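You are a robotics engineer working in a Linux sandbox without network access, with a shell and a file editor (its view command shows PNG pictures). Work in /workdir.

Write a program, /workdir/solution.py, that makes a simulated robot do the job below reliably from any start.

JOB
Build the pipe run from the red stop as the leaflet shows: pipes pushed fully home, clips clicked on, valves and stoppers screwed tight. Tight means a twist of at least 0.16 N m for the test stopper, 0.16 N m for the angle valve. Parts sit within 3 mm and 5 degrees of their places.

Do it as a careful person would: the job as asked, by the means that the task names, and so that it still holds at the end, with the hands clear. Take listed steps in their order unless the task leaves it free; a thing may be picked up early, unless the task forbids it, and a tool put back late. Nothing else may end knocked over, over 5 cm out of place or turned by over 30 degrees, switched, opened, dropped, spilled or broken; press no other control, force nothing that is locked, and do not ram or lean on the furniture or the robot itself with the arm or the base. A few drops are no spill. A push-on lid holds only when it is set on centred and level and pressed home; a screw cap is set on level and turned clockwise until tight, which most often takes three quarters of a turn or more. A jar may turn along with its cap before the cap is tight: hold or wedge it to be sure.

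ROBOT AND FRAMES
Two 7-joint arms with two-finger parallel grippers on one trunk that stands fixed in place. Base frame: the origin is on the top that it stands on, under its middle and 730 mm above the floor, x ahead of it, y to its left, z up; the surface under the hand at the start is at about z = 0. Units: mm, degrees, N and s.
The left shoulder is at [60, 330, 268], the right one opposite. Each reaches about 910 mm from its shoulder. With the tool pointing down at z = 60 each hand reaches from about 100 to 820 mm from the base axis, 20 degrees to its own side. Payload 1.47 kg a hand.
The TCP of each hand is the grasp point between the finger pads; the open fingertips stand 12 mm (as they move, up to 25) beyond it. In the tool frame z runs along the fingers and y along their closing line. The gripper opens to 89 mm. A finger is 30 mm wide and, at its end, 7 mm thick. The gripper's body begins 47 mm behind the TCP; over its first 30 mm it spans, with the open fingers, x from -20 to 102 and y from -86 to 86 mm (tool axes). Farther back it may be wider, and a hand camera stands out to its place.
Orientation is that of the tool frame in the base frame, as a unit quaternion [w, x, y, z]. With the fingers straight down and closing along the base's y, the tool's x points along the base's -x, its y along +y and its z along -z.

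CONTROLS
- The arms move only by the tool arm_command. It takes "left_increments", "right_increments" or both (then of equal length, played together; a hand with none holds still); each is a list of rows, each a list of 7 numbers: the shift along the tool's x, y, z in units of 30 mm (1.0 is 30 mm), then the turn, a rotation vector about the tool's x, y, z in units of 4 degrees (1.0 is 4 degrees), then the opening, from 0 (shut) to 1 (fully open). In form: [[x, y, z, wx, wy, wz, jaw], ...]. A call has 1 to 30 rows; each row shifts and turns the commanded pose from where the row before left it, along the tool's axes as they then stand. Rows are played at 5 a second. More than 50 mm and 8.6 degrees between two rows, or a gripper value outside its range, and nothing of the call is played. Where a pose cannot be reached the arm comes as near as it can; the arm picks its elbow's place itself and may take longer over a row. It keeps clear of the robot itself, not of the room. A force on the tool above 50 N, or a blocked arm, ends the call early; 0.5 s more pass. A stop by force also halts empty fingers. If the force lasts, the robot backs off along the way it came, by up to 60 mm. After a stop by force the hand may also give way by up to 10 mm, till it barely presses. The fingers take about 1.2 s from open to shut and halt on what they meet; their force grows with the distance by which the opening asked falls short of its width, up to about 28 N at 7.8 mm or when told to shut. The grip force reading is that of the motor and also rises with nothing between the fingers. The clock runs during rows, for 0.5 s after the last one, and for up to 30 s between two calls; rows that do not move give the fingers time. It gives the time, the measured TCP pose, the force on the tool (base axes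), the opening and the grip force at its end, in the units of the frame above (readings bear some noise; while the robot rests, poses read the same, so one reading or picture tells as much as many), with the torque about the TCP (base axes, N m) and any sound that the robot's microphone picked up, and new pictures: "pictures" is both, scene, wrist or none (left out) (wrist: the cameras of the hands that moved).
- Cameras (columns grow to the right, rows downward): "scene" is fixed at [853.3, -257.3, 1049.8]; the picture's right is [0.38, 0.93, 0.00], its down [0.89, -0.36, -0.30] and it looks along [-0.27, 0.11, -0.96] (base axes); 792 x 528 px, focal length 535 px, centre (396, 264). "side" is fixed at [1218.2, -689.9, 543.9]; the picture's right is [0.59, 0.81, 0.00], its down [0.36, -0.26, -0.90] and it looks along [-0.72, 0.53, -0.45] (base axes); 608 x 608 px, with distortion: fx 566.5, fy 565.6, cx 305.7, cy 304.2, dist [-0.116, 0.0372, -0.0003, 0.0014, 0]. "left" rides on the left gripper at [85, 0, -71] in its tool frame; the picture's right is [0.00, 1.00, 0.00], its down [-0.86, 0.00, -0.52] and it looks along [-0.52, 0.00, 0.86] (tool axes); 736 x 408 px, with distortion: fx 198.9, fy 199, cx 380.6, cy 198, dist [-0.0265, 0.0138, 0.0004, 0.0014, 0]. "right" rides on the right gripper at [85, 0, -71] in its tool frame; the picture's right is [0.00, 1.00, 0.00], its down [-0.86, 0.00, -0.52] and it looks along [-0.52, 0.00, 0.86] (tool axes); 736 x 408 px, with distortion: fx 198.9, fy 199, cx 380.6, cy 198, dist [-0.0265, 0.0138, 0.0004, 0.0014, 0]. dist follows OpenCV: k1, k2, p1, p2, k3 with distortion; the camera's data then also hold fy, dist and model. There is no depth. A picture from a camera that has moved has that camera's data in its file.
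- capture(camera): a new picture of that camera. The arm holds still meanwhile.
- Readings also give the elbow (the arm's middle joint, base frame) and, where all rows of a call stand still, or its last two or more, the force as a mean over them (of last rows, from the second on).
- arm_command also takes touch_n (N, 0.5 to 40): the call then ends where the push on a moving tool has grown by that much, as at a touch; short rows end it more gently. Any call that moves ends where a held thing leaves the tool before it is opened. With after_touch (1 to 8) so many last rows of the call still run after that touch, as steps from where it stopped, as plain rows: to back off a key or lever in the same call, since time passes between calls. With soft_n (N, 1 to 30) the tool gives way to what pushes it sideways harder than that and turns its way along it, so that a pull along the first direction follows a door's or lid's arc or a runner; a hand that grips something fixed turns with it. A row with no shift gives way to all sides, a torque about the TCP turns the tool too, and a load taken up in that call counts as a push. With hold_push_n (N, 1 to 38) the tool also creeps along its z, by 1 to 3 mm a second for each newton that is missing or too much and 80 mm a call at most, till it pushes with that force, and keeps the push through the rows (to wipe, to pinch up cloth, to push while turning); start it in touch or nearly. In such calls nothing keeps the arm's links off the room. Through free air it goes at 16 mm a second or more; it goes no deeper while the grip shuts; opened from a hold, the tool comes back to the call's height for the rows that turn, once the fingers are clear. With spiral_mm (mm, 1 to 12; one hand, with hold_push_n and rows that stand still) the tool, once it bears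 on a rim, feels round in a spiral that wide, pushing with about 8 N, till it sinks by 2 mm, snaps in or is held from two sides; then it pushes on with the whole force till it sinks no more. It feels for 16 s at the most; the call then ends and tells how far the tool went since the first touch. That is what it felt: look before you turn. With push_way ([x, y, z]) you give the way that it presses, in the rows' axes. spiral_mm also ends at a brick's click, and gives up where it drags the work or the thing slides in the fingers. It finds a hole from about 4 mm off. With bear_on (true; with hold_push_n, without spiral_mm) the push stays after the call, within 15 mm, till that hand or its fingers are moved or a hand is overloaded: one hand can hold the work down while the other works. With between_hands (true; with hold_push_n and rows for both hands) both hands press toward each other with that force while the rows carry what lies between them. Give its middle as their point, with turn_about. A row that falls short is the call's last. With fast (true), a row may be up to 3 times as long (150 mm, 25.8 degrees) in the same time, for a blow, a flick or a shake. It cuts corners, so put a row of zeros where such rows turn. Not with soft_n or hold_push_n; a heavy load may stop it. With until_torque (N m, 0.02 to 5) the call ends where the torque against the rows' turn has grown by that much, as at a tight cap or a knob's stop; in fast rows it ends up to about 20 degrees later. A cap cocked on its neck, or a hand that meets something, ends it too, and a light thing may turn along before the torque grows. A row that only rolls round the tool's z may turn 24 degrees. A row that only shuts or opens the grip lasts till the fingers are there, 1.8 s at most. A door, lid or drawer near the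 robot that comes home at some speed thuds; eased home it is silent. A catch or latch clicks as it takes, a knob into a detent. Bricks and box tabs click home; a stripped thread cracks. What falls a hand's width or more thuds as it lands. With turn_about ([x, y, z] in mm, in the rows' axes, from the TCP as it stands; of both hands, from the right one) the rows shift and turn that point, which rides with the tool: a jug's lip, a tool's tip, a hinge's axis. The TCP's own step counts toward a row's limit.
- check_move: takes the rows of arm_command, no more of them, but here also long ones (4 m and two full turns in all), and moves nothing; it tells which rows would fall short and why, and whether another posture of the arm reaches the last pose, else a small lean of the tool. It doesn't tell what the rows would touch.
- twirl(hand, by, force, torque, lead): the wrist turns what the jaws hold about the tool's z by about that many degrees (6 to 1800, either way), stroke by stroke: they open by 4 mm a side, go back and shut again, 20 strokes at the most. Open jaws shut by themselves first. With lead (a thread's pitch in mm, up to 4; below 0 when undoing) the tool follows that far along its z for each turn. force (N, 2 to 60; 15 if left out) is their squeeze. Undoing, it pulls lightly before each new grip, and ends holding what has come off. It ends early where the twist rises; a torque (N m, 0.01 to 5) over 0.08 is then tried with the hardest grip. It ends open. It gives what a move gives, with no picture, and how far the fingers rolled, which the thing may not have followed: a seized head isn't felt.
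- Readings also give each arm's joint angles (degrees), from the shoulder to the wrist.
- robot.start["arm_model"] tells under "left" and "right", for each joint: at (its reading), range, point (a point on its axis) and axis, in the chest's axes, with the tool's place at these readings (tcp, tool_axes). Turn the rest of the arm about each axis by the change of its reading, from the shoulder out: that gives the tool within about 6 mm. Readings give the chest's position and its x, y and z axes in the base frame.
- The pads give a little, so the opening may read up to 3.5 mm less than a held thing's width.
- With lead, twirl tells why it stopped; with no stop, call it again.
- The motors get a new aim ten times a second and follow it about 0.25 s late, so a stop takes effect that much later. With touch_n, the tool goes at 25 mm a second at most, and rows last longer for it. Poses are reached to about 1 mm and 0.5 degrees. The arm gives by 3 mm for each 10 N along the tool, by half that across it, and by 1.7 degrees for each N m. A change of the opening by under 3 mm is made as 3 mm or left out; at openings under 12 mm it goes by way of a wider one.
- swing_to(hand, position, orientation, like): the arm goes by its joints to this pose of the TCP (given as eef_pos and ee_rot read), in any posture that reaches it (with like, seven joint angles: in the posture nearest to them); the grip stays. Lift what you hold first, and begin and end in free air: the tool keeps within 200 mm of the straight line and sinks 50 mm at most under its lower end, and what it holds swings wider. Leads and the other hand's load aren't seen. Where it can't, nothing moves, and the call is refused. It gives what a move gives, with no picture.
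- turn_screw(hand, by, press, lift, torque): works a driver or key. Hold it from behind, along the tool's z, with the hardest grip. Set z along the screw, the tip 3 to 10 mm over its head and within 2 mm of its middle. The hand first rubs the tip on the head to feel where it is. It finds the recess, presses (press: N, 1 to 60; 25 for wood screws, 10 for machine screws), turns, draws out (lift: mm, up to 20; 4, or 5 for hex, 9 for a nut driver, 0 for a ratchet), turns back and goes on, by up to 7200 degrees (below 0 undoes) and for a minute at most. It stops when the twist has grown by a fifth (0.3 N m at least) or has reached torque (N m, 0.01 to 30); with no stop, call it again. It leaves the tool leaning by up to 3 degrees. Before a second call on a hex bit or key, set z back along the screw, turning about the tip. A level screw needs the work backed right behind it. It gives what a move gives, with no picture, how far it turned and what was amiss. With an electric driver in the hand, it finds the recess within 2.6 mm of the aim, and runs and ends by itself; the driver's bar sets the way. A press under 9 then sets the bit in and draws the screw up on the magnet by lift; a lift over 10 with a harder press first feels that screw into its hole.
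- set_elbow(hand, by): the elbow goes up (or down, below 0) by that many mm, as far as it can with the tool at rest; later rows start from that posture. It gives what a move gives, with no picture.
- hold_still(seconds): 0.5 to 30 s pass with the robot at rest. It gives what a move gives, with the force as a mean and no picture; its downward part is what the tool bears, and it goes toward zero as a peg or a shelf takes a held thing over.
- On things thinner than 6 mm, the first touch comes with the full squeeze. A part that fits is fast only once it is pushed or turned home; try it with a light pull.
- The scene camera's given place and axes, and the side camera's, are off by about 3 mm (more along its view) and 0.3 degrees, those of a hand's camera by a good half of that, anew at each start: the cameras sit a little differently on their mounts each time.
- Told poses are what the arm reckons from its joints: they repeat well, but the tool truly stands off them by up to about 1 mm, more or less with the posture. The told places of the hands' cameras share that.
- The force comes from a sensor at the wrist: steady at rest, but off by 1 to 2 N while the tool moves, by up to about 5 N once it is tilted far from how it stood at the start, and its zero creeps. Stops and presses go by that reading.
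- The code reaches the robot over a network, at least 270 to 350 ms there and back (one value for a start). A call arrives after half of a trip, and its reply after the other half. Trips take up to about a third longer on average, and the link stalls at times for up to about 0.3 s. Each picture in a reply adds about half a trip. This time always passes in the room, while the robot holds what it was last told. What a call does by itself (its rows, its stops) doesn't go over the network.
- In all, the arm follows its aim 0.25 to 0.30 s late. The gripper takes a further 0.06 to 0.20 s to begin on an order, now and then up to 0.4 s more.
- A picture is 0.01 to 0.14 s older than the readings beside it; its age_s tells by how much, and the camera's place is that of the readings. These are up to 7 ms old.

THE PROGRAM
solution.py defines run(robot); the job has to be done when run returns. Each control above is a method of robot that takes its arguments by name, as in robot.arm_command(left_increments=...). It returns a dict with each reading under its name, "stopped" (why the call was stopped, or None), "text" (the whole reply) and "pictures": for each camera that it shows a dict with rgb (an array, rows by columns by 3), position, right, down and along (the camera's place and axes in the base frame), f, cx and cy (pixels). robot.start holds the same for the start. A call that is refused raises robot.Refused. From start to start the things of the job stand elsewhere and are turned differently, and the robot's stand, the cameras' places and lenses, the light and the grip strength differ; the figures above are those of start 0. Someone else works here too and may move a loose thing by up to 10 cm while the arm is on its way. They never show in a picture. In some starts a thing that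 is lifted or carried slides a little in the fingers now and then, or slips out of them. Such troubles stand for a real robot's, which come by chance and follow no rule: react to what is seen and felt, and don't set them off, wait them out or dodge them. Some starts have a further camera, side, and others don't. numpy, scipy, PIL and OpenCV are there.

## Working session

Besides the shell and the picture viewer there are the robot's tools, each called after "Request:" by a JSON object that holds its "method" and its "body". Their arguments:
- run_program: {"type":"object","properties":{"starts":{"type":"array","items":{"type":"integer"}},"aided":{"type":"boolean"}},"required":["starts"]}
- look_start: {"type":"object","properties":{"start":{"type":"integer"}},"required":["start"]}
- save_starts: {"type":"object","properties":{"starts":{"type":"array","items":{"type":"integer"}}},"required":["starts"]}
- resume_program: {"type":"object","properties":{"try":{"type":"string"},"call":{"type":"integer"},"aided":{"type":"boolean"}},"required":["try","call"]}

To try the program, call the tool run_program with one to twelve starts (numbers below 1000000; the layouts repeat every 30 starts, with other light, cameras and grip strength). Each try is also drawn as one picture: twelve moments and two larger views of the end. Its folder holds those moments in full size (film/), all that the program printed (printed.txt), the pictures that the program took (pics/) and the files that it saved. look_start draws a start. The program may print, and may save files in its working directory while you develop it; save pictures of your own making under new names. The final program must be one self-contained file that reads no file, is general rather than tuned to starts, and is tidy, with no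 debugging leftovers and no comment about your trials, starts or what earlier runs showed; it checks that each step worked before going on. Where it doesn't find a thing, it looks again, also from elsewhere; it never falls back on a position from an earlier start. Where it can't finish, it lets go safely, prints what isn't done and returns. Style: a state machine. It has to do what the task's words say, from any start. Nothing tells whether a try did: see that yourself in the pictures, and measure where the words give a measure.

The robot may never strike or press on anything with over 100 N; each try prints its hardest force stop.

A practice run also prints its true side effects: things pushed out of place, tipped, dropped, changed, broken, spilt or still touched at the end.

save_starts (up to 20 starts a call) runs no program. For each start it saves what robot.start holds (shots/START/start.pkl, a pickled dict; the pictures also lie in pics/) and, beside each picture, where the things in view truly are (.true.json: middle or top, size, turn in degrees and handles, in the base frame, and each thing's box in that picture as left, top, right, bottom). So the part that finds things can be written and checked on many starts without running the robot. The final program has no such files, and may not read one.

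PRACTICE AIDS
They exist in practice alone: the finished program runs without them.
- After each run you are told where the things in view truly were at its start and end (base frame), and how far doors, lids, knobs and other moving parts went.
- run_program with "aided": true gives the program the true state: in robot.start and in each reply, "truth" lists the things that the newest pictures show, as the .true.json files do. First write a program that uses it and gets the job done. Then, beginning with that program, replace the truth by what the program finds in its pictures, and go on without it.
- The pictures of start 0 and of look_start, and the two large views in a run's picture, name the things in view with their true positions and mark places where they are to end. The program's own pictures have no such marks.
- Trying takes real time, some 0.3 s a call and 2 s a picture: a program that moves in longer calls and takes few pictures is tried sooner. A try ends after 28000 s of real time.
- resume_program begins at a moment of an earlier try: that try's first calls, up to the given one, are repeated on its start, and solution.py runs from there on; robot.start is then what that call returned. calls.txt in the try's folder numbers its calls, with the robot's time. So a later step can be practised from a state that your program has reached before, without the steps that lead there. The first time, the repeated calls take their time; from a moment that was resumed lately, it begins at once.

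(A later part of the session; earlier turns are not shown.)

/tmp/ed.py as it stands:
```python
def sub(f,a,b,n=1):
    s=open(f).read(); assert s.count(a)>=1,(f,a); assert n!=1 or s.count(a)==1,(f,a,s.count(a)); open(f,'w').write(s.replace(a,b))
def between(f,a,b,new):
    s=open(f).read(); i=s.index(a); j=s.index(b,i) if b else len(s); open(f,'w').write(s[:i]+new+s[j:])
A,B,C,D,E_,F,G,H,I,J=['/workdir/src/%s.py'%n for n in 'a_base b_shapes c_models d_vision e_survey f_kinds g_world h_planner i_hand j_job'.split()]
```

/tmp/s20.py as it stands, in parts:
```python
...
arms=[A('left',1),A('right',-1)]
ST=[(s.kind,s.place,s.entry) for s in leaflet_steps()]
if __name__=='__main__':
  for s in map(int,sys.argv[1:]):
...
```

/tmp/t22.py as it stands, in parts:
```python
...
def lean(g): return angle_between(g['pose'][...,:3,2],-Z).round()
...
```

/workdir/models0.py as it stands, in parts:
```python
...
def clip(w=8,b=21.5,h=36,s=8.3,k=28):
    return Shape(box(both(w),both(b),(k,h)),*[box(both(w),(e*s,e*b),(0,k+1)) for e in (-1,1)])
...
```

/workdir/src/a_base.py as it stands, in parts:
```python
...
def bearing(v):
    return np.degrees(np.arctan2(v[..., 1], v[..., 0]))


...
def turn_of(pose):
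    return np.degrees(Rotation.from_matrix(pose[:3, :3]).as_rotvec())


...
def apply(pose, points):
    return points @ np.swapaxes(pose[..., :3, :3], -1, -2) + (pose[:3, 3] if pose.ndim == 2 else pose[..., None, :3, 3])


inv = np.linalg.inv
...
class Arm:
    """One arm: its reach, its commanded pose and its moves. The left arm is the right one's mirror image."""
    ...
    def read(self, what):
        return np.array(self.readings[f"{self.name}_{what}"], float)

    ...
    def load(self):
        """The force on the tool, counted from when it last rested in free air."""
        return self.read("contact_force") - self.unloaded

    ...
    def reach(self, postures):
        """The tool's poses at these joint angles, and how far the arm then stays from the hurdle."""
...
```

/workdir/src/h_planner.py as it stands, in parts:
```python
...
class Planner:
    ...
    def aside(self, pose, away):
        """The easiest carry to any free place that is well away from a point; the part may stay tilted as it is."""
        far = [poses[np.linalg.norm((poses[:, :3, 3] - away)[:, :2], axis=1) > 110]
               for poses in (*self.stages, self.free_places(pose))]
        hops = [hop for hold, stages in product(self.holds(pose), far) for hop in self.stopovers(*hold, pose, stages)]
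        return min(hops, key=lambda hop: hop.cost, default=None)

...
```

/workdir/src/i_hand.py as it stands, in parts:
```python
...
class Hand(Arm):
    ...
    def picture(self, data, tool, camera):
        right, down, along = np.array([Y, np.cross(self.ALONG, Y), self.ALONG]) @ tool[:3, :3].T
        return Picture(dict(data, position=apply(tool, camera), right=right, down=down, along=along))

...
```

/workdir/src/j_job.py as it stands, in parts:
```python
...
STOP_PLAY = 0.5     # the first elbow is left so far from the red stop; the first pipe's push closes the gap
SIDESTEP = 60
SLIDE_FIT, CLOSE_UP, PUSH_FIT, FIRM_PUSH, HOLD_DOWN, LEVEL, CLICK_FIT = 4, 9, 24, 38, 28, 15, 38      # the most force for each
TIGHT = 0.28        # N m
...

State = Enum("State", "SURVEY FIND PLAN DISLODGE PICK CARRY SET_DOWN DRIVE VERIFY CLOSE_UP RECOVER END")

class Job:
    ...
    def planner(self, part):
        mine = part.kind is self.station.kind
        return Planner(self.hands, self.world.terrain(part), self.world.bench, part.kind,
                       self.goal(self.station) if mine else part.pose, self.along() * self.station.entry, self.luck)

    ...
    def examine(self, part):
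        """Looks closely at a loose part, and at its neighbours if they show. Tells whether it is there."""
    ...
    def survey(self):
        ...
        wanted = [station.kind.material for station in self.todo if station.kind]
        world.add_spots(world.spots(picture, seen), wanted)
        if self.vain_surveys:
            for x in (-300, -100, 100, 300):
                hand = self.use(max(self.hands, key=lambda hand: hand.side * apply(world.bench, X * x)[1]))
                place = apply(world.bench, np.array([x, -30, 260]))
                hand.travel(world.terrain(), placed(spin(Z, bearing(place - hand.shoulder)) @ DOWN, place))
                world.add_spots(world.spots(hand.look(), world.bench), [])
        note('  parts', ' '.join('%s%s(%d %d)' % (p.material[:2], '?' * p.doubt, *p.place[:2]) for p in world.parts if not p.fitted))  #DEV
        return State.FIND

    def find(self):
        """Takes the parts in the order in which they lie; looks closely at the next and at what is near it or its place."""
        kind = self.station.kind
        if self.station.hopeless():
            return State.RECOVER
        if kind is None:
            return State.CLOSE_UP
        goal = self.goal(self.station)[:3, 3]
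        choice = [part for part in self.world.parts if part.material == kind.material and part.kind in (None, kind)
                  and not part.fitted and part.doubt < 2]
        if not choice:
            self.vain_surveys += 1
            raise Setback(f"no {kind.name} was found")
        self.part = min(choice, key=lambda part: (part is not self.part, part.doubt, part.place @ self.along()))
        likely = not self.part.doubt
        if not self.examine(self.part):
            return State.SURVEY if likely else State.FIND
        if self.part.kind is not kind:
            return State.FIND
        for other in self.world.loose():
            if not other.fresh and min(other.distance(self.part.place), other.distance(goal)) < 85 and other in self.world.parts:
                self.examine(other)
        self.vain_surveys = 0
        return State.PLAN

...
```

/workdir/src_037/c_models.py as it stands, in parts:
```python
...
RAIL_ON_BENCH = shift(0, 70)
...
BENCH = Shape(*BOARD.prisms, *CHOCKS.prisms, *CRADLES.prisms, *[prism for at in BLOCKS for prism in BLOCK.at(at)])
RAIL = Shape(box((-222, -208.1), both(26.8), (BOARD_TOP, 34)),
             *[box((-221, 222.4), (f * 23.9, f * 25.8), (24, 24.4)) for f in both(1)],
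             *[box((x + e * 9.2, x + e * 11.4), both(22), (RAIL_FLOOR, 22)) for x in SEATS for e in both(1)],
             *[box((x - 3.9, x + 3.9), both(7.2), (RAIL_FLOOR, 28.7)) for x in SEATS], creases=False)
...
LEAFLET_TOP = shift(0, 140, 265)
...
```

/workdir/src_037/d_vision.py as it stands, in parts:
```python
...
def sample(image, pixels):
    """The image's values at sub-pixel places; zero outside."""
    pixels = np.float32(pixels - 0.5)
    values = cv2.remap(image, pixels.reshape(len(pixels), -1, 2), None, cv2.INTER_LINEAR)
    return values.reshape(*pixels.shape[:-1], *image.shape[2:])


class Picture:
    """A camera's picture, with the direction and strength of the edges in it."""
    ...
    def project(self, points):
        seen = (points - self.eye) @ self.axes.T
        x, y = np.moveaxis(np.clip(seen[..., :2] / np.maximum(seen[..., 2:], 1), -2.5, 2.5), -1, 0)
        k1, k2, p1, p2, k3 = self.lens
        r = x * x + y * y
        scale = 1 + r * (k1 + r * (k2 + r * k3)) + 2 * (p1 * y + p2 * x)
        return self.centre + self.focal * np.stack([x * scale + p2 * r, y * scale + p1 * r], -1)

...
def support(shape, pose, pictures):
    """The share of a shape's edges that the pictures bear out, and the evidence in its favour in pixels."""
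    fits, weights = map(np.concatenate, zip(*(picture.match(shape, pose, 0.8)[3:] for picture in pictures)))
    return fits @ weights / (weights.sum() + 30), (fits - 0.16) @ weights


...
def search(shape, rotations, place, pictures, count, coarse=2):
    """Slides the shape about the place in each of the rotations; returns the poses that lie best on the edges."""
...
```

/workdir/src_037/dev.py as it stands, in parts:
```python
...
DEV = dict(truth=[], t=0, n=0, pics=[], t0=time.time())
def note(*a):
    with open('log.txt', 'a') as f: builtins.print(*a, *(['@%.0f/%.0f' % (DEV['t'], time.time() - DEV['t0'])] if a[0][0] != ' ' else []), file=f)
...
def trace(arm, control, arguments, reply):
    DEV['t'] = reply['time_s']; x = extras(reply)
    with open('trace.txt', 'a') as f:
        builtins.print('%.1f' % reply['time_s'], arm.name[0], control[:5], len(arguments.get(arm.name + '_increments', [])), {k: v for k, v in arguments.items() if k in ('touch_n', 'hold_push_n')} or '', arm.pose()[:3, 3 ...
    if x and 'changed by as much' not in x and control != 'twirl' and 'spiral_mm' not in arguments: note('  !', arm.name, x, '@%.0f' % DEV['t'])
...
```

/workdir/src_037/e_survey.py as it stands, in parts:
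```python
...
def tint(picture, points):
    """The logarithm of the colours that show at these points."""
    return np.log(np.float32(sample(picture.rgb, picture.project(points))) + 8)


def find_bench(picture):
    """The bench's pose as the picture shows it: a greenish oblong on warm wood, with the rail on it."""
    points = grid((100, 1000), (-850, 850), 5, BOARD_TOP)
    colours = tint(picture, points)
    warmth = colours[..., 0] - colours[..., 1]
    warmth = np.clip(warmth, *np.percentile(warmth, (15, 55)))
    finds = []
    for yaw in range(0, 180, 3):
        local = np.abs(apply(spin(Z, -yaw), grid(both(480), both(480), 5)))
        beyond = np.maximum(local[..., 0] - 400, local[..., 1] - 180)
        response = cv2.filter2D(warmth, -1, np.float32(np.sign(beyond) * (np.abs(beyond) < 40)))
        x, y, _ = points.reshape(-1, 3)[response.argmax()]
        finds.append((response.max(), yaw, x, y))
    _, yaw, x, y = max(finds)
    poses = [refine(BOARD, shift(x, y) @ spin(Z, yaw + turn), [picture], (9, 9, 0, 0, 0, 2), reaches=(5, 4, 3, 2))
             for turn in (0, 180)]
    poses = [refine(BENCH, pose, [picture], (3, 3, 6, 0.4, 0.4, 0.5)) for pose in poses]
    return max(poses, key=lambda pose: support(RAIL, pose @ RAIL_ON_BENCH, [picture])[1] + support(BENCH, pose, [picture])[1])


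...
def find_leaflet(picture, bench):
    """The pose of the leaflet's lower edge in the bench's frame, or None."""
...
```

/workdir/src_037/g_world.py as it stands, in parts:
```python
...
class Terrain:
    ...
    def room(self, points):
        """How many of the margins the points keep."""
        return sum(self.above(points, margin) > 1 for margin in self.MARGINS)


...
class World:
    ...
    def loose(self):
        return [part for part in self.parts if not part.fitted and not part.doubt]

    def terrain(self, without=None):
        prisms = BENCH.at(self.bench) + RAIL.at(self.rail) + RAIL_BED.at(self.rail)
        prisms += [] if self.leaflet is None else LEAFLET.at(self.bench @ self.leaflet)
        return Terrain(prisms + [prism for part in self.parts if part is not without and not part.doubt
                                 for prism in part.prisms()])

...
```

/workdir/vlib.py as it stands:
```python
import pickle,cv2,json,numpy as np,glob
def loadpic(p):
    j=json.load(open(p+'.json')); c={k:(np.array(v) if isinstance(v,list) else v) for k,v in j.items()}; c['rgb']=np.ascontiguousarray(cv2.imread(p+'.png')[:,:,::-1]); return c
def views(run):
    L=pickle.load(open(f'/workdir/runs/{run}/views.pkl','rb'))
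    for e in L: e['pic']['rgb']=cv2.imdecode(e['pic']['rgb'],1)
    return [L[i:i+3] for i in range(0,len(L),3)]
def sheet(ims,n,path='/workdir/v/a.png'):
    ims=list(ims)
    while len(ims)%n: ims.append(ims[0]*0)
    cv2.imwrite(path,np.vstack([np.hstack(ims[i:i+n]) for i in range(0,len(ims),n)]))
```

```bash
cd /workdir; export OMP_NUM_THREADS=1 OPENBLAS_NUM_THREADS=1; cat > /tmp/sc.py <<'E'
import sys; sys.path.insert(0,'/workdir')
from dv import *
R=pickle.load(open('/workdir/layouts.pkl','rb'))
for run in sys.argv[1:]:
  Wb=R[int(run.split('start')[1])%30][0]
  for f in sorted(glob.glob(f'/workdir/runs/{run}/pics/*_scene.png'),key=lambda f:int(os.path.basename(f).split('_')[0]))[1:]:
    p=Picture(loadpic(f[:-4])); b=find_bench(p); print(run,os.path.basename(f),(b-Wb)[:3,3].round(1),turn_of(inv(Wb)@b).round(1), np.round(support(BENCH,b,[p]),2), np.round(support(RAIL,b@RAIL_ON_BENCH,[p]),2))
E
python /tmp/sc.py 039_start102 039_start106 039_start107 039_start113 039_start110
```

```text
039_start102 008_scene.png [-5.7 -4.5  2.4] [ 0.2 -0.1  0.1] [   0.67 1748.25] [  0.53 632.06]
039_start102 137_scene.png [-435.  -829.9   -0.3] [ 0.   0.  87.1] [  0.   -37.17] [0. 0.]
039_start102 334_scene.png [-435.  -830.6    0.1] [  0.  -0. -93.] [  0.  -36.5] [0. 0.]
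039_start102 822_scene.png [-5.3 -6.4  2.3] [ 0.3 -0.1  0.1] [   0.68 1781.48] [  0.36 346.44]
039_start102 836_scene.png [-5.3 -6.4  2.3] [ 0.3 -0.1  0.1] [   0.68 1782.73] [  0.36 345.73]
039_start102 931_scene.png [-5.3 -6.4  2.3] [ 0.3 -0.1  0.1] [   0.71 1862.53] [  0.36 343.78]
039_start102 945_scene.png [-5.3 -6.4  2.3] [ 0.3 -0.1  0.1] [   0.71 1862.04] [  0.36 339.22]
039_start102 1046_scene.png [-5.3 -6.4  2.3] [ 0.3 -0.1  0.1] [   0.7  1822.91] [  0.37 365.14]
039_start102 1178_scene.png [-5.2 -6.5  2.3] [ 0.3 -0.1  0.1] [   0.71 1867.98] [  0.36 347.46]
039_start102 1209_scene.png [-5.3 -6.4  2.2] [ 0.3 -0.1  0.1] [   0.72 1908.53] [  0.36 344.4 ]
039_start102 1223_scene.png [-5.3 -6.4  2.2] [ 0.3 -0.1  0.1] [   0.72 1913.16] [  0.36 344.87]
039_start102 1237_scene.png [-5.3 -6.4  2.3] [ 0.3 -0.1  0.1] [   0.72 1914.02] [  0.36 342.51]
039_start102 1320_scene.png [-5.3 -6.4  2.2] [ 0.3 -0.1  0.1] [   0.73 1925.69] [  0.36 345.94]
039_start106 009_scene.png [-1.5  3.  -5.7] [ 0.2 -0.1 -0.2] [   0.57 1018.79] [  0.51 459.84]
039_start106 361_scene.png [-1.5  2.2 -5.9] [ 0.1 -0.1 -0.2] [   0.58 1062.67] [  0.43 363.67]
039_start106 375_scene.png [-1.6  2.2 -5.9] [ 0.1 -0.1 -0.2] [   0.58 1054.2 ] [  0.42 352.08]
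039_start106 542_scene.png [-1.3  1.6 -5.8] [ 0.2 -0.1 -0.2] [   0.59 1082.64] [  0.42 346.99]
039_start106 556_scene.png [-1.4  1.6 -5.8] [ 0.2 -0.1 -0.2] [   0.59 1081.59] [  0.41 339.04]
039_start106 1182_scene.png [-1.6  1.  -6.3] [ 0.1 -0.  -0.1] [   0.61 1120.48] [  0.34 236.53]
039_start106 1196_scene.png [-1.7  0.9 -6.3] [ 0.1 -0.  -0.1] [   0.61 1119.43] [  0.34 235.55]
039_start107 008_scene.png [ 0.8  2.6 -4. ] [-0.3  0.4 -0.1] [   0.56 1058.52] [  0.5  470.91]
039_start107 036_scene.png [ 0.9  2.5 -3.7] [-0.4  0.5 -0.1] [   0.56 1082.26] [  0.49 462.26]
039_start107 1145_scene.png [ 1.2  0.7 -3.7] [-0.3  0.5 -0.1] [   0.61 1200.7 ] [  0.35 263.41]
039_start107 1159_scene.png [ 1.2  0.6 -3.7] [-0.3  0.5 -0.1] [   0.61 1200.09] [  0.35 263.15]
039_start113 009_scene.png [1.5 3.2 1.8] [ 0.3 -0.3 -0.1] [  0.58 883.32] [  0.51 385.51]
039_start113 048_scene.png [1.5 3.2 1.8] [ 0.3 -0.3 -0.1] [  0.58 885.2 ] [  0.51 383.26]
039_start113 538_scene.png [1.8 2.  1.8] [ 0.3 -0.3 -0.1] [  0.6  908.99] [  0.39 253.12]
039_start110 008_scene.png [ 0.4 -1.4  0.3] [-0.2 -0.1 -0. ] [   0.64 1658.79] [  0.54 665.72]
039_start110 547_scene.png [ 0.9 -4.1  0.2] [-0.2 -0.1  0. ] [   0.65 1691.15] [  0.41 443.86]
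039_start110 581_scene.png [ 0.8 -4.1  0.2] [-0.2 -0.1  0. ] [   0.65 1696.38] [  0.42 448.32]
039_start110 602_scene.png [ 0.8 -4.1  0.2] [-0.2 -0.1  0. ] [   0.65 1685.77] [  0.42 447.94]
039_start110 623_scene.png [ 0.8 -4.1  0.2] [-0.2 -0.1  0. ] [   0.65 1692.55] [  0.41 447.13]
039_start110 644_scene.png [ 0.8 -4.1  0.2] [-0.2 -0.1  0. ] [   0.65 1687.37] [  0.42 451.91]
039_start110 665_scene.png [ 0.8 -4.1  0.2] [-0.2 -0.1  0. ] [   0.65 1685.32] [  0.42 447.66]
```

View /workdir/runs/039_start102/pics/137_scene.png

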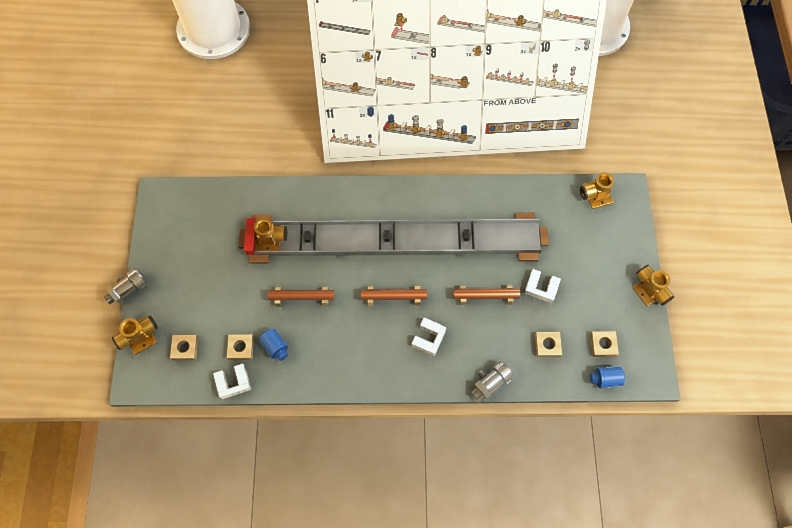

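```bash
cd /workdir; export OMP_NUM_THREADS=1 OPENBLAS_NUM_THREADS=1; cp -r src src_039; python - <<'E'
import sys; sys.path.insert(0,'/tmp')
from ed import *
sub(E_,"""    colours = tint(picture, points)
    warmth = colours[..., 0] - colours[..., 1]
    warmth = np.clip(warmth, *np.percentile(warmth, (15, 55)))
""","""    colours, shown = tint(picture, points), sample(picture.clear, picture.project(points)) > 0.99
    warmth = colours[..., 0] - colours[..., 1]
    cold, warm = np.percentile(warmth[shown], (10, 55))
    warmth = np.float32((np.clip(warmth, cold, warm) - (cold + warm) / 2) * shown)
""")
sub(E_,"np.float32(np.sign(beyond) * (np.abs(beyond) < 40)))","np.float32(np.sign(beyond) * (np.abs(beyond) < 40)), borderType=cv2.BORDER_CONSTANT)")
sub(J,"""        choice = [part for part in self.world.parts if part.material == kind.material and part.kind in (None, kind)
                  and not part.fitted and part.doubt < 2]
""","""        choice = [part for part in self.world.parts if part.material == kind.material and not part.fitted and part.doubt < 2
                  and (part.kind in (None, kind) or self.vain_surveys and not part.fresh)]
""")
sub(J,'"SURVEY FIND PLAN','"SURVEY SECURE FIND PLAN')
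sub(J,"""for p in world.parts if not p.fitted))  #DEV
        return State.FIND
""","""for p in world.parts if not p.fitted))  #DEV
        return State.SECURE

    def secure(self):
        \"\"\"Brings in a part that teeters on the board's front edge, from where the work could shake it off the table.\"\"\"
        world = self.world
        for part in sorted(world.loose(), key=world.footing):
            suspect = world.footing(part) < (TEETERING if part.kind else TEETERING + 12) and part in world.parts
            if suspect and self.examine(part) and world.footing(part) < TEETERING:
                self.part, self.hop = part, self.planner(part).aside(part.pose, part.place)
                note('  securing', part.kind.name, self.hop and (self.hop.cost, self.hop.grasp['width'], self.hop.target[:3, 3]))  #DEV
                if self.hop:
                    return State.PICK
        return State.FIND
""")
sub(J,"SIDESTEP = 60\n","SIDESTEP, TEETERING = 60, 4\n")
sub(G,"""    def terrain(self, without=None):""","""    def footing(self, part):
        \"\"\"How far a part's middle is behind the board's front edge.\"\"\"
        return apply(inv(self.bench), part.place)[1] + 180

    def terrain(self, without=None):""")
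E
cat > /tmp/sc2.py <<'E'
import sys; sys.path.insert(0,'/workdir')
from dv import *
R=pickle.load(open('/workdir/layouts.pkl','rb'))
fs=[(int(d.split('/')[-1]),f) for d in glob.glob('/workdir/shots/*') for f in glob.glob(d+'/pics/*scene.png')]
for d in glob.glob('/workdir/runs/03[6-9]*'):
    l=sorted(glob.glob(d+'/pics/*_scene.png'),key=lambda f:int(os.path.basename(f).split('_')[0])); fs+=[(int(d.split('start')[1]),f) for f in set(l[:3]+l[-1:])]
print(len(fs)); S=[]
for s,f in fs:
    Wb=R[s%30][0]; p=Picture(loadpic(f[:-4])); b=find_bench(p); S.append(support(BENCH,b,[p])[0])
    if np.abs((b-Wb)[:3,3]).max()>12 or np.abs(turn_of(inv(Wb)@b)).max()>1.5: print(f,(b-Wb)[:3,3].round(1),turn_of(inv(Wb)@b).round(1), np.round(support(BENCH,b,[p]),2), np.round(support(RAIL,b@RAIL_ON_BENCH,[p]),2),flush=True)
print(np.sort(S).round(2)[:20])
E
ls shots | head -50 | tr '\n' ' '; time python /tmp/sc2.py
```

```text
0 1 10 11 12 13 14 15 16 17 18 19 2 20 21 22 23 24 25 26 27 28 29 3 4 5 6 7 8 9 129
/workdir/runs/036_start0/pics/511_scene.png [15.8 -9.6 -3. ] [0.1 0.2 2. ] [   0.62 1131.1 ] [  0.46 381.14]
[0.45 0.51 0.52 0.52 0.52 0.53 0.53 0.53 0.54 0.54 0.54 0.54 0.54 0.54 0.55 0.55 0.55 0.55 0.55 0.55]
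real	1m16.470s
user	1m16.123s
sys	0m0.103s
```

```bash
cd /workdir; export OMP_NUM_THREADS=1 OPENBLAS_NUM_THREADS=1; ./mk; python - <<'E'
import glob,re,collections,numpy as np
D=collections.defaultdict(list)
for f in sorted(glob.glob('/workdir/runs/039*/log.txt')):
    st=''
    for l in open(f):
        if l[0]!=' ' and not l.startswith('SETBACK'): st=l.split()[1] if len(l.split())>1 else ''; state=l.split()[0]; D['n '+state].append(1)
        m=re.search(r'verify plain ([\d.]+) \[(.*?)\] \[(.*?)\]',l)
        if m: D['verify '+st].append([float(m[1])]+list(map(float,m[2].split()))+list(map(float,m[3].split())))
        m=re.search(r'landed (-?[\d.]+)',l)
        if m: D['landed '+st].append([float(m[1])])
        m=re.search(r'hover plain ([\d.]+)',l)
        if m: D['hover '+st].append([float(m[1])])
        m=re.search(r'recognise \w+ (\w+) plain ([\d.]+)',l)
        if m and float(m[2])>.5: D['recog '+m[1]].append([float(m[2])])
for k,v in sorted(D.items()):
    v=np.array(v)
    if k[0:2]=='n ': print(k,len(v)); continue
    print(k,len(v),'min',v.min(0),'p10',np.percentile(v,10,axis=0).round(1),'max',v.max(0))
E
grep -h "twirl" runs/039*/log.txt | cut -c1-230 | sed 's/[0-9.]\+/N/g' | sort | uniq -c | sort -rn | head; grep -h "twirl" runs/039_start101/log.txt | cut -c1-300; grep -h "  !" runs/039*/log.txt | sed 's/[0-9.]\+/N/g' | cut -c1-120| sort | uniq -c | sort -rn
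```

```text
hover clip 61 min [0.6] p10 [0.7] max [1.1]
hover elbow 23 min [0.76] p10 [0.9] max [1.26]
hover pipe 39 min [0.47] p10 [0.5] max [1.05]
hover stopper 44 min [0.74] p10 [0.9] max [1.1]
hover tee 24 min [0.6] p10 [0.8] max [1.09]
hover valve 51 min [0.62] p10 [0.7] max [1.17]
landed clip 58 min [-0.7] p10 [0.3] max [3.7]
landed elbow 23 min [-0.1] p10 [0.1] max [1.4]
landed pipe 39 min [-0.7] p10 [-0.5] max [33.7]
landed stopper 44 min [0.4] p10 [0.6] max [7.]
landed tee 24 min [-0.3] p10 [0.] max [9.5]
landed valve 47 min [-1.4] p10 [-0.1] max [8.1]
n CARRY 246
n CLOSE_UP 10
n DRIVE 157
n FIND 308
n PICK 242
n PLAN 242
n RECOVER 28
n SET_DOWN 235
n SURVEY 49
n VERIFY 157
recog clip 79 min [0.79] p10 [0.8] max [1.18]
recog elbow 33 min [0.66] p10 [1.] max [1.19]
recog pipe 42 min [0.73] p10 [1.] max [1.36]
recog stopper 71 min [0.72] p10 [0.9] max [1.16]
recog tee 33 min [0.85] p10 [1.] max [1.2]
recog valve 64 min [0.51] p10 [0.9] max [1.51]
verify clip 33 min [ 0.6 -0.6 -0.5 -0.8 -0.8 -0.2 -1.7] p10 [ 0.7 -0.5 -0.5 -0.6 -0.6  0.  -0.5] max [0.78 0.2  0.2  0.4  0.6  1.5  1.5 ]
verify elbow 24 min [ 0.7 -1.  -1.1 -0.1 -0.2 -0.6 -1.3] p10 [ 0.8 -0.5 -0.5  0.1 -0.2 -0.2 -0.2] max [1.1 1.5 0.6 0.7 0.9 0.4 0.6]
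verify pipe 35 min [ 1.1 -1.  -1.2 -0.3 -1.2 -2.9 -1.3] p10 [ 1.2 -0.5 -1.  -0.2 -0.8 -0.  -1. ] max [ 1.47  0.9   0.6   2.3   1.5   0.9  -0.2 ]
verify stopper 20 min [ 0.86 -0.3  -0.3  -0.1  -0.3  -0.2  -1.8 ] p10 [ 0.9 -0.2 -0.2  0.1 -0.2 -0.2 -1. ] max [1.07 0.7  0.3  1.2  0.3  0.4  1.9 ]
verify tee 24 min [ 0.79 -0.2  -1.   -0.   -0.7  -0.3  -0.3 ] p10 [ 0.8 -0.1 -0.8  0.1 -0.4 -0.3  0. ] max [1.06 2.4  1.   0.5  1.   0.2  1.5 ]
verify valve 21 min [   0.69   -0.6    -0.2    -0.4    -0.5    -0.3  -150.7 ] p10 [  0.8  -0.2  -0.2  -0.1  -0.2  -0.2 -92.2] max [  1.05   0.3    0.2    0.8    0.4    0.3  180.  ]
     10   twirl fingers rolled: N | strokes: N | stopped: the twist at the wrist rose to the torque asked for [ N -N   N]
      7   twirl fingers rolled: N | strokes: N | stopped: the twist at the wrist rose to the torque asked for [N -N N]
      5   twirl fingers rolled: N | strokes: N | stopped: the twist at the wrist rose to the torque asked for [N N  N]
      5   twirl fingers rolled: N | strokes: N | stopped: the twist at the wrist rose to the torque asked for [N  N N]
      4   twirl fingers rolled: N | strokes: N [N N  N]
      4   twirl fingers rolled: N | strokes: N [N  N N]
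      3   twirl fingers rolled: N | strokes: N | stopped: the twist at the wrist rose to the torque asked for [N N N]
      3   twirl fingers rolled: N | strokes: N | stopped: the twist at the wrist rose to the torque asked for [N N  N ]
      3   twirl fingers rolled: N | strokes: N [ N -N   N]
      2   twirl fingers rolled: N | strokes: N | stopped: the twist at the wrist rose to the torque asked for [N  N  N]
  twirl fingers rolled: 1078.0 | strokes: 8 | stopped: the twist at the wrist rose to the torque asked for [465.7 -42.4 123.1]
  twirl fingers rolled: 1083.0 | strokes: 8 | stopped: the twist at the wrist rose to the torque asked for [467.5  75.9 124.3]
  twirl fingers rolled: 940.0 | strokes: 6 [ 466.6 -162.2   98.2]
  twirl fingers rolled: 137.0 | strokes: 3 | stopped: the twist at the wrist rose to the torque asked for [ 466.3 -162.4   97.6]
  twirl fingers rolled: 980.0 | strokes: 6 [465.5 197.7  98. ]
  twirl fingers rolled: 90.0 | strokes: 3 | stopped: the twist at the wrist rose to the torque asked for [465.9 197.8  98. ]
     17   ! right heard: snap @N
     16   ! left heard: snap @N
      6   ! left stopped in row N (left hand): the held thing left the tool; the commanded pose is now the measured one @N
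      4   ! right stopped in row N (right hand): the held thing left the tool; the commanded pose is now the measured one @N
      4   ! left the left upper arm leant on something, up to N N @N
      2   ! right the right upper arm leant on something, up to N N @N
      1   ! right heard: thud | stopped in row N (right hand): the held thing left the tool; the commanded pose is now the measu
      1   ! left heard: thud, thud @N
```

```bash
cd /workdir; grep -B4 -A1 "leant on" runs/039*/log.txt | cut -c1-220; grep -c "leant" runs/03[6-8]*/log.txt | grep -v ":0"
```

```text
runs/039_start104/log.txt-PLAN clip 1 @991/1726
runs/039_start104/log.txt-  hop clip left cost 14.6 final False width 43 lean 20 -> 70 [21.  0. 36.] to [ 620. -110.   13.]
runs/039_start104/log.txt-PICK clip 1 @991/1727
runs/039_start104/log.txt-  hover plain 0.84 [-0.5  0.4 -0.1] leeway 6.0 #72 at [696.  75.  21.] err [-0.7  0.4  1.1] tilt 90/90
runs/039_start104/log.txt:  ! left the left upper arm leant on something, up to 9 N @1006
runs/039_start104/log.txt:  ! left the left upper arm leant on something, up to 15 N @1008
runs/039_start104/log.txt:  ! left the left upper arm leant on something, up to 18 N @1010
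runs/039_start104/log.txt-  gap 42.8 [-0.1 -0.2  0.2] 26.9
runs/039_start104/log.txt-CARRY clip 1 @1010/1745
runs/039_start104/log.txt:  ! left the left upper arm leant on something, up to 14 N @1012
runs/039_start104/log.txt-  glide off 19 [ 0.  1. -1.]
--
runs/039_start115/log.txt-  in hand slid plain 0.91 ev 87 [-0.6  0.1  1. ] [-0.  -1.2  0.2] #149 at [ 635. -322.   91.] err [-0.5  0.9 -0.8] tilt 1/1
runs/039_start115/log.txt-  target moved [ 0.2  1.  -1.2]
runs/039_start115/log.txt-SET_DOWN stopper on elbow 1 @2133/3055
runs/039_start115/log.txt-  landed 1.6 [-0.7  0.6  0. ] [0.9 0.4]
runs/039_start115/log.txt:  ! right the right upper arm leant on something, up to 8 N @2144
runs/039_start115/log.txt:  ! right the right upper arm leant on something, up to 7 N @2146
runs/039_start115/log.txt-FIND stopper on elbow 1 @2148/3069
runs/037_start0/log.txt:3
runs/037_start10/log.txt:3
runs/037_start24/log.txt:5
runs/037_start3/log.txt:3
```

```bash
cd /workdir; grep -B2 -A1 "leant on" runs/039*/trace.txt | cut -c6-260
```

```text
039_start102/trace.txt-2603.7 l arm_c 11 {'touch_n': 3.5} [636.2 256.4  77.8] F [-0.2 -0.5  0. ] M [-0.31 -0.04  0.06] gap 26.5 J [ 40  62 -18  68 -42  91 131] 
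039_start102/trace.txt-2605.5 l arm_c 4 {'touch_n': 3.5} [636.5 256.8  63.7] F [-1.3 -0.6  0.1] M [-0.25  0.    0.07] gap 26.5 J [ 39  64 -18  68 -42  90 132] 
039_start102/trace.txt:2607.9 l arm_c 10 {'touch_n': 3.5} [636.4 256.3  58.7] F [-0.2 -0.3  1. ] M [-0.31  0.02  0.11] gap 26.5 J [ 39  64 -18  68 -42  90 132] the left upper arm leant on something, up to 5 N | stopped in row 8 (left hand): the force on t
039_start102/trace.txt-2609.5 l arm_c 1  [636.4 256.3  58.7] F [ 0.1 -0.6  0.2] M [-0.3  0.   0.1] gap 40.5 J [ 39  64 -18  68 -42  90 132] 

039_start104/trace.txt-1001.0 l arm_c 1  [699.4  92.9  97.5] F [0. 0. 0.] M [ 0.06 -0.1   0.03] gap 54.7 J [ 25  51 -18  66  37  68  77] 
039_start104/trace.txt-1004.0 l arm_c 11 {'touch_n': 3.5} [699.4  92.7  62.5] F [-0.2 -0.2 -0.2] M [ 0.09 -0.13  0.05] gap 54.7 J [ 25  54 -17  67  38  64  75] 
039_start104/trace.txt:1005.7 l arm_c 4 {'touch_n': 3.5} [699.8  92.5  49.6] F [-0.1 -0.1  0. ] M [ 0.07 -0.11  0.04] gap 54.7 J [ 25  55 -17  67  39  63  75] the left upper arm leant on something, up to 9 N
039_start104/trace.txt:1008.0 l arm_c 7 {'touch_n': 3.5} [699.5  92.3  40.8] F [-0.2 -0.3 -0.3] M [ 0.07 -0.13  0.04] gap 54.7 J [ 25  56 -17  68  39  62  74] the left upper arm leant on something, up to 15 N
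039_start104/trace.txt:1010.2 l arm_c 1  [700.   92.1  40.8] F [-0.1 -0.2  0.2] M [ 0.07 -0.15  0.05] gap 42.8 J [ 25  56 -17  67  39  62  75] the left upper arm leant on something, up to 18 N
039_start104/trace.txt:1012.0 l arm_c 4  [699.2  92.6 123.3] F [-0.2 -0.1 -0.7] M [ 0.06 -0.11  0.04] gap 42.8 J [ 24  50 -18  65  36  71  79] the left upper arm leant on something, up to 14 N
039_start104/trace.txt-1015.0 l arm_c 10  [658.4  11.7 111.8] F [-0.8 -0.5 -0.1] M [ 0.16 -0.21  0.13] gap 42.8 J [16 47  1 74 44 64 14] 

039_start104/trace.txt-1029.9 l arm_c 11 {'touch_n': 3.5} [620.3 -90.   69.6] F [0.1 0.1 0.2] M [ 0.31 -0.1   0.29] gap 42.8 J [  30   52  -11   87   98   66 -135] 
039_start104/trace.txt-1031.8 l arm_c 5 {'touch_n': 3.5} [620.  -89.9  55.4] F [-0.1  0.4  0.1] M [ 0.28 -0.11  0.31] gap 42.8 J [  30   54  -10   86   99   66 -136] 
039_start104/trace.txt:1034.6 l arm_c 10 {'touch_n': 3.5} [620.1 -90.5  47.8] F [0.2 0.2 1.1] M [ 0.3  -0.1   0.28] gap 42.8 J [  29   54  -10   86   99   65 -136] the left upper arm leant on something, up to 4 N | stopped in row 10 (left hand): the force
039_start104/trace.txt-1036.2 l arm_c 1  [620.1 -90.5  47.7] F [0.1 0.2 0.5] M [ 0.32 -0.12  0.26] gap 57.1 J [  29   54  -10   86   99   65 -137] 

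039_start115/trace.txt-2138.2 r arm_c 11 {'touch_n': 3.5} [ 636.2 -302.9   76.6] F [ 0.2  0.3 -0.2] M [-0.11  0.01 -0.12] gap 26.9 J [ 37  58 -18  77 -46  86 133] 
039_start115/trace.txt-2139.9 r arm_c 4 {'touch_n': 3.5} [ 634.8 -303.    63.8] F [ 0.4  0.3 -0.2] M [-0.12  0.02 -0.15] gap 26.9 J [ 36  59 -18  77 -46  85 134] 
039_start115/trace.txt:2142.5 r arm_c 11 {'touch_n': 3.5} [ 636.6 -302.4   58.1] F [-0.7  0.6  0. ] M [-0.11  0.01 -0.07] gap 26.9 J [ 36  60 -18  76 -46  85 134] the right upper arm leant on something, up to 10 N | stopped in row 9 (right hand): the forc
039_start115/trace.txt:2144.0 r arm_c 1  [ 635.6 -302.5   58.1] F [-0.3  0.6  0. ] M [-0.12 -0.02 -0.05] gap 40.8 J [ 36  60 -18  76 -46  85 134] the right upper arm leant on something, up to 8 N
039_start115/trace.txt:2145.6 r arm_c 3  [ 635.5 -302.8   99.1] F [0.2 0.1 0.1] M [-0.09  0.01 -0.11] gap 40.8 J [ 37  55 -19  78 -46  87 132] the right upper arm leant on something, up to 7 N
039_start115/trace.txt-2147.5 r arm_c 1  [ 635.6 -302.9   99. ] F [0.2 0.2 0. ] M [-0.11  0.01 -0.12] gap 88.8 J [ 37  55 -19  78 -46  87 132] 
```

```bash
cd /workdir; export OMP_NUM_THREADS=1 OPENBLAS_NUM_THREADS=1; cat > /tmp/lean.py <<'E'
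import sys,re; sys.path.insert(0,'/tmp')
from s20 import *
ALL=[]
for d in sorted(glob.glob('/workdir/runs/03[6-9]*')):
    s=int(d.split('start')[1]); Wb=R[s%30][0]
    if not os.path.exists(d+'/trace.txt'): continue
    f=sorted(glob.glob(d+'/pics/*_scene.png'),key=lambda f:int(os.path.basename(f).split('_')[0]))[1]
    p=Picture(loadpic(f[:-4])); seen=find_bench(p); lf=find_leaflet(p,seen)
    if lf is None: print(d,'no leaflet'); continue
    H_=Wb@lf@LEAFLET_TOP
    for a in arms:
        a.hurdle=H_; rows=[]
        for l in open(d+'/trace.txt'):
            w=l.split()
            if w[1]!=a.name[0]: continue
            m=re.search(r'J \[(.*?)\]',l); k=re.search(r'leant on something, up to (\d+)',l)
            rows.append([*map(float,m[1].split()),int(k[1]) if k else 0,float(w[0])])
        rows=np.array(rows); room=a.reach(rows[:,:7])[1]; hit=rows[:,7]>0
        ALL.append((d,a.name,H_,rows))
        print(d.split('/')[-1],a.name,H_[:3,3].round(),round(bearing(H_[:3,0])),'min room',room[~hit].min().round(1),rows[~hit][room[~hit].argmin(),:4],[(round(r,1),int(x[7]),x[:4].astype(int).tolist()) for r,x in zip(room[hit].tolist(),rows[hit])]) if hit.any() or room.min()<12 else 0
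pickle.dump(ALL,open('/tmp/lean.pkl','wb'))
E
python /tmp/lean.py; grep -h "leant" runs/*/trace.txt | grep -o "the [a-z ]* leant" | sort | uniq -c
```

```text
037_start0 right [159. -59. 265.] 97 min room 6.5 [ 12.  61. -17.  55.] [(6.5, 5, [12, 61, -17, 55]), (6.5, 8, [12, 61, -17, 55]), (15.4, 5, [11, 56, -16, 47])]
037_start10 right [172. -93. 265.] 92 min room 6.6 [ 41.  69. -18.  59.] [(7.6, 6, [4, 56, -18, 64]), (7.6, 6, [4, 56, -18, 64]), (17.8, 8, [3, 50, -18, 54])]
037_start22 left [165.  45. 265.] 83 min room 3.7 [ 62.  67. -19.  62.] []
037_start24 left [153.  17. 265.] 89 min room 8.5 [ 22.  57. -14.  73.] [(7.9, 4, [21, 57, -12, 77]), (7.9, 14, [21, 57, -12, 77]), (4.7, 13, [22, 59, -14, 72]), (2.1, 22, [21, 60, -13, 72]), (2.1, 19, [21, 60, -13, 72]), (13.6, 19, [21, 54, -13, 74])]
037_start26 left [150.   9. 265.] 93 min room 10.3 [ 17.  49. -17.  78.] []
037_start3 left [166.  31. 265.] 99 min room 5.0 [ 19.  48. -18.  80.] [(5.0, 8, [40, 62, -18, 73]), (5.0, 11, [40, 62, -18, 73]), (5.0, 9, [40, 62, -18, 73]), (17.5, 5, [42, 56, -20, 75])]
037_start5 left [156.  -8. 265.] 83 min room -0.8 [ 58.  71. -19.  59.] []
037_start5 right [156.  -8. 265.] 83 min room 10.7 [ 44.  59. -19.  67.] []
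039_start102 left [172.  74. 265.] 93 min room 16.1 [ 39.  64. -18.  68.] [(16.1, 5, [39, 64, -18, 68])]
039_start104 left [158.   6. 265.] 98 min room 4.5 [ 25.  54. -17.  67.] [(3.2, 9, [25, 55, -17, 67]), (1.9, 15, [25, 56, -17, 68]), (1.9, 18, [25, 56, -17, 67]), (8.9, 14, [24, 50, -18, 65]), (7.8, 4, [29, 54, -10, 86])]
039_start107 left [173. -26. 265.] 92 min room 8.0 [ 84.  49. -18.  78.] []
039_start113 left [154.  29. 265.] 95 min room 4.6 [ 16.  48. -26.  83.] []
039_start113 right [154.  29. 265.] 95 min room 2.5 [ 81.  69. -57.  71.] []
039_start115 left [147. -10. 265.] 88 min room 11.5 [ 27.  60. -19.  72.] []
039_start115 right [147. -10. 265.] 88 min room 7.4 [ 36.  59. -18.  77.] [(5.5, 10, [36, 60, -18, 76]), (5.5, 8, [36, 60, -18, 76]), (15.7, 7, [37, 55, -19, 78])]
     36 the left upper arm leant
      2 the right forearm leant
     16 the right upper arm leant
```

```bash
cd /workdir; export OMP_NUM_THREADS=1 OPENBLAS_NUM_THREADS=1; grep -l "forearm leant" runs/*/trace.txt; cat > /tmp/s21.py <<'E'
import sys; m=float(sys.argv.pop(1))
src=open('/tmp/s20.py').read().replace("if __name__=='__main__':","Arm.UPPER_BALLS=Arm.UPPER_BALLS+(0,0,0,%f)\nif True:"%m)
exec(src)
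E
(timeout 570 python /tmp/s21.py 20 $(seq 0 14) > /tmp/m20a.txt 2>&1 &  timeout 570 python /tmp/s21.py 20 $(seq 15 29) > /tmp/m20b.txt 2>&1; wait); cat /tmp/m20a.txt /tmp/m20b.txt
```

```text
runs/030_start13/trace.txt
Traceback (most recent call last):
  File "/tmp/s21.py", line 3, in <module>
    exec(src)
    ~~~~^^^^^
  File "<string>", line 16, in <module>
AttributeError: 'NoneType' object has no attribute 'name'
Traceback (most recent call last):
  File "/tmp/s21.py", line 3, in <module>
    exec(src)
    ~~~~^^^^^
  File "<string>", line 16, in <module>
AttributeError: 'NoneType' object has no attribute 'name'
```

```bash
cd /workdir; export OMP_NUM_THREADS=1 OPENBLAS_NUM_THREADS=1; sed -i 's/for s in leaflet_steps()\]/for s in leaflet_steps() if s.kind]/' /tmp/s20.py
(timeout 570 python /tmp/s21.py 20 $(seq 0 14) > /tmp/m20a.txt 2>&1 &  timeout 570 python /tmp/s21.py 20 $(seq 15 29) > /tmp/m20b.txt 2>&1; wait); cat /tmp/m20a.txt /tmp/m20b.txt
```

```text
0  e:R3 p:L5(30+) t:R2 p:L4(15+) t:L2 p:L4(15+) e:R3 c:R19R c:R20RR c:R5 v:R17R v:L14L s:R21RR s:L19RL 32s
1  e:R4 p:L4(15+) t:R2 p:L4(15+) t:L3 p:L4(15+) e:L3 c:R22RR c:L13L c:L7 v:R14R v:L13L s:R23<44>RR s:L12L 22s
2  e:R6 p:L5(30+) t:R3 p:L4(15+) t:L2 p:L4(15+) e:R3 c:R21RR c:R13L c:L27n<36>R v:R23RR v:L13L s:R21RR s:R12L 30s
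3  e:R3 p:x[clear clip]R2(0-)L(15+) t:R3 p:L4(15+) t:L3 p:L4(15+) e:L3 c:R14R c:R7 c:L19L v:R22RR v:L31<62>RL s:R13R s:R12L 23s
4  e:L3 p:L4(15+) t:R3 p:L4(15+) t:L3 p:L4(15+) e:L2 c:R14L c:L14L c:L19L v:R13R v:L15L s:R12R s:L23<44>LL 25s
5  e:R7 p:L4(15+) t:R4 p:L4(15+) t:L3 p:L4(15+) e:R2 c:R24<36>L c:L16L c:L12L v:R26<62>RL v:L12L s:xFAIL(-290 -184) s:L12L 18s
6  e:R3 p:L4(15+) t:R2 p:L4(15+) t:L3 p:L4(15+) e:R2 c:R4 c:R20L c:L14L v:R14R v:L14L s:R13R s:L13L 15s
7  e:R3 p:L4(15+) t:R2 p:L4(15+) t:L2 p:L4(15+) e:R6 c:R9n c:L19L c:L12L v:R14R v:L14L s:R12R s:L23RL 24s
8  e:L3 p:L4(15+) t:R3 p:L4(15+) t:L2 p:L4(15+) e:R3 c:R6 c:L13L c:L15R v:L23LR v:L14L s:R13R s:L20RL 28s
9  e:R4 p:L4(15+) t:R8 p:L4(15+) t:L3 p:L4(15+) e:L7 c:R6 c:L6 c:L7 v:R14R v:L23RL s:R15R s:L12L 15s
10  e:L3 p:L4(15+) t:R2 p:L4(15+) t:L2 p:L4(15+) e:R3 c:R6 c:R5 c:R12R v:R14R v:L13L s:R23RR s:L13L 20s
11  e:L3 p:L4(15+) t:R3 p:L4(15+) t:L6 p:L4(15+) e:L6 c:R11R c:L12L c:L20L v:R16R v:L13L s:R13R s:L20LL 24s
12  e:L3 p:L4(15+) t:R2 p:L4(15+) t:L3 p:L4(15+) e:L3 c:R20R c:L12L c:L14L v:R15R v:L13L s:R20RR s:L18nL 23s
13  e:L2 p:L4(15+) t:R2 p:L4(15+) t:L3 p:L4(15+) e:L13R c:R4 c:R19L c:L19LL v:R14R v:L14L s:L13R s:L20nL 17s
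14  e:R3 p:L4(15+) t:R3 p:L4(15+) t:L4 p:L4(15+) e:L3 c:R21RR c:L16L c:R21L v:R12R v:L15L s:R12R s:L25<44>LL 25s
15  e:R3 p:L4(15+) t:R2 p:L4(15+) t:L3 p:L4(15+) e:R2 c:R7 c:R8 c:R21LL v:R13R v:L15L s:R13R s:L22LL 23s
16  e:R6 p:L4(15+) t:R3 p:L4(15+) t:L4 p:L4(15+) e:R2 c:R12R c:R20L c:L7 v:R22RR v:L18nL s:R14R s:L15L 18s
17  e:L5 p:L4(15+) t:R2 p:L4(15+) t:L3 p:L4(15+) e:R3 c:R12R c:R12R c:L7 v:R13R v:L23RL s:R22RR s:L13L 26s
18  e:R3 p:L4(15+) t:R3 p:L4(15+) t:L3 p:L4(15+) e:L4 c:R8 c:R7 c:L6 v:R15R v:L14L s:R13R s:L15L 11s
19  e:L2 p:L4(15+) t:R6 p:L4(15+) t:L3 p:L4(15+) e:L5 c:L5 c:R6 c:L7 v:R14R v:x[clear stopper]L2LLL s:R13R s:L13L 17s
20  e:R3 p:L4(15+) t:R2 p:L4(15+) t:L3 p:L4(15+) e:R3 c:R19RR c:R12R c:R14L v:R16R v:L16L s:R13R s:L13L 16s
21  e:L2 p:L4(15+) t:R2 p:L4(15+) t:L2 p:L4(15+) e:L3 c:R7n c:L6 c:L7 v:R13R v:L13L s:R12R s:L13L 12s
22  e:L3 p:L4(15+) t:R2 p:L4(15+) t:L3 p:L4(15+) e:L3 c:R19R c:R8 c:R8 v:R22RR v:L15L s:R13R s:L20LL 26s
23  e:L3 p:L4(15+) t:R2 p:L5(15+) t:L4 p:L4(15+) e:L3 c:R20R c:xFAIL(283 -146) c:xFAIL(357 -108) v:L15R v:L17L s:R22<44>RR s:L16L 23s
24  e:R3 p:L4(15+) t:R3 p:L4(15+) t:L3 p:L4(15+) e:L3 c:L12L c:L8 c:L22L v:R15R v:L14L s:R20LR s:xFAIL(432 99) 24s
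25  e:R3 p:L4(15+) t:R3 p:L4(15+) t:L2 p:L4(15+) e:R5 c:R25<36>L c:R21L c:L20L v:R29<62>LR v:R25<62>LL s:R16R s:L12L 27s
26  e:L3 p:L4(15+) t:R3 p:x[clear clip]L3(0-)L(15+) t:L9 p:L4(15+) e:L3 c:R5 c:L24LR c:L7 v:R14R v:L28LL s:R13R s:L15L 17s
27  e:R3 p:L5(15+) t:R3 p:L4(15+) t:L5 p:L5(15+) e:R3 c:R20R c:L14R c:R6 v:R22RR v:xFAIL(355 -153) s:L16R s:xFAIL(307 -165) 13s
28  e:L3 p:L4(15+) t:R2 p:L4(15+) t:L6 p:L4(15+) e:L3 c:R13R c:R19L c:L23<36>L v:R13R v:L17L s:L17R s:L13L 18s
29  e:R3 p:L4(15+) t:R3 p:L4(15+) t:L2 p:L4(15+) e:R4 c:L6 c:L9 c:L5 v:R28<27>RR v:L13L s:R21RR s:L13L 24s
```

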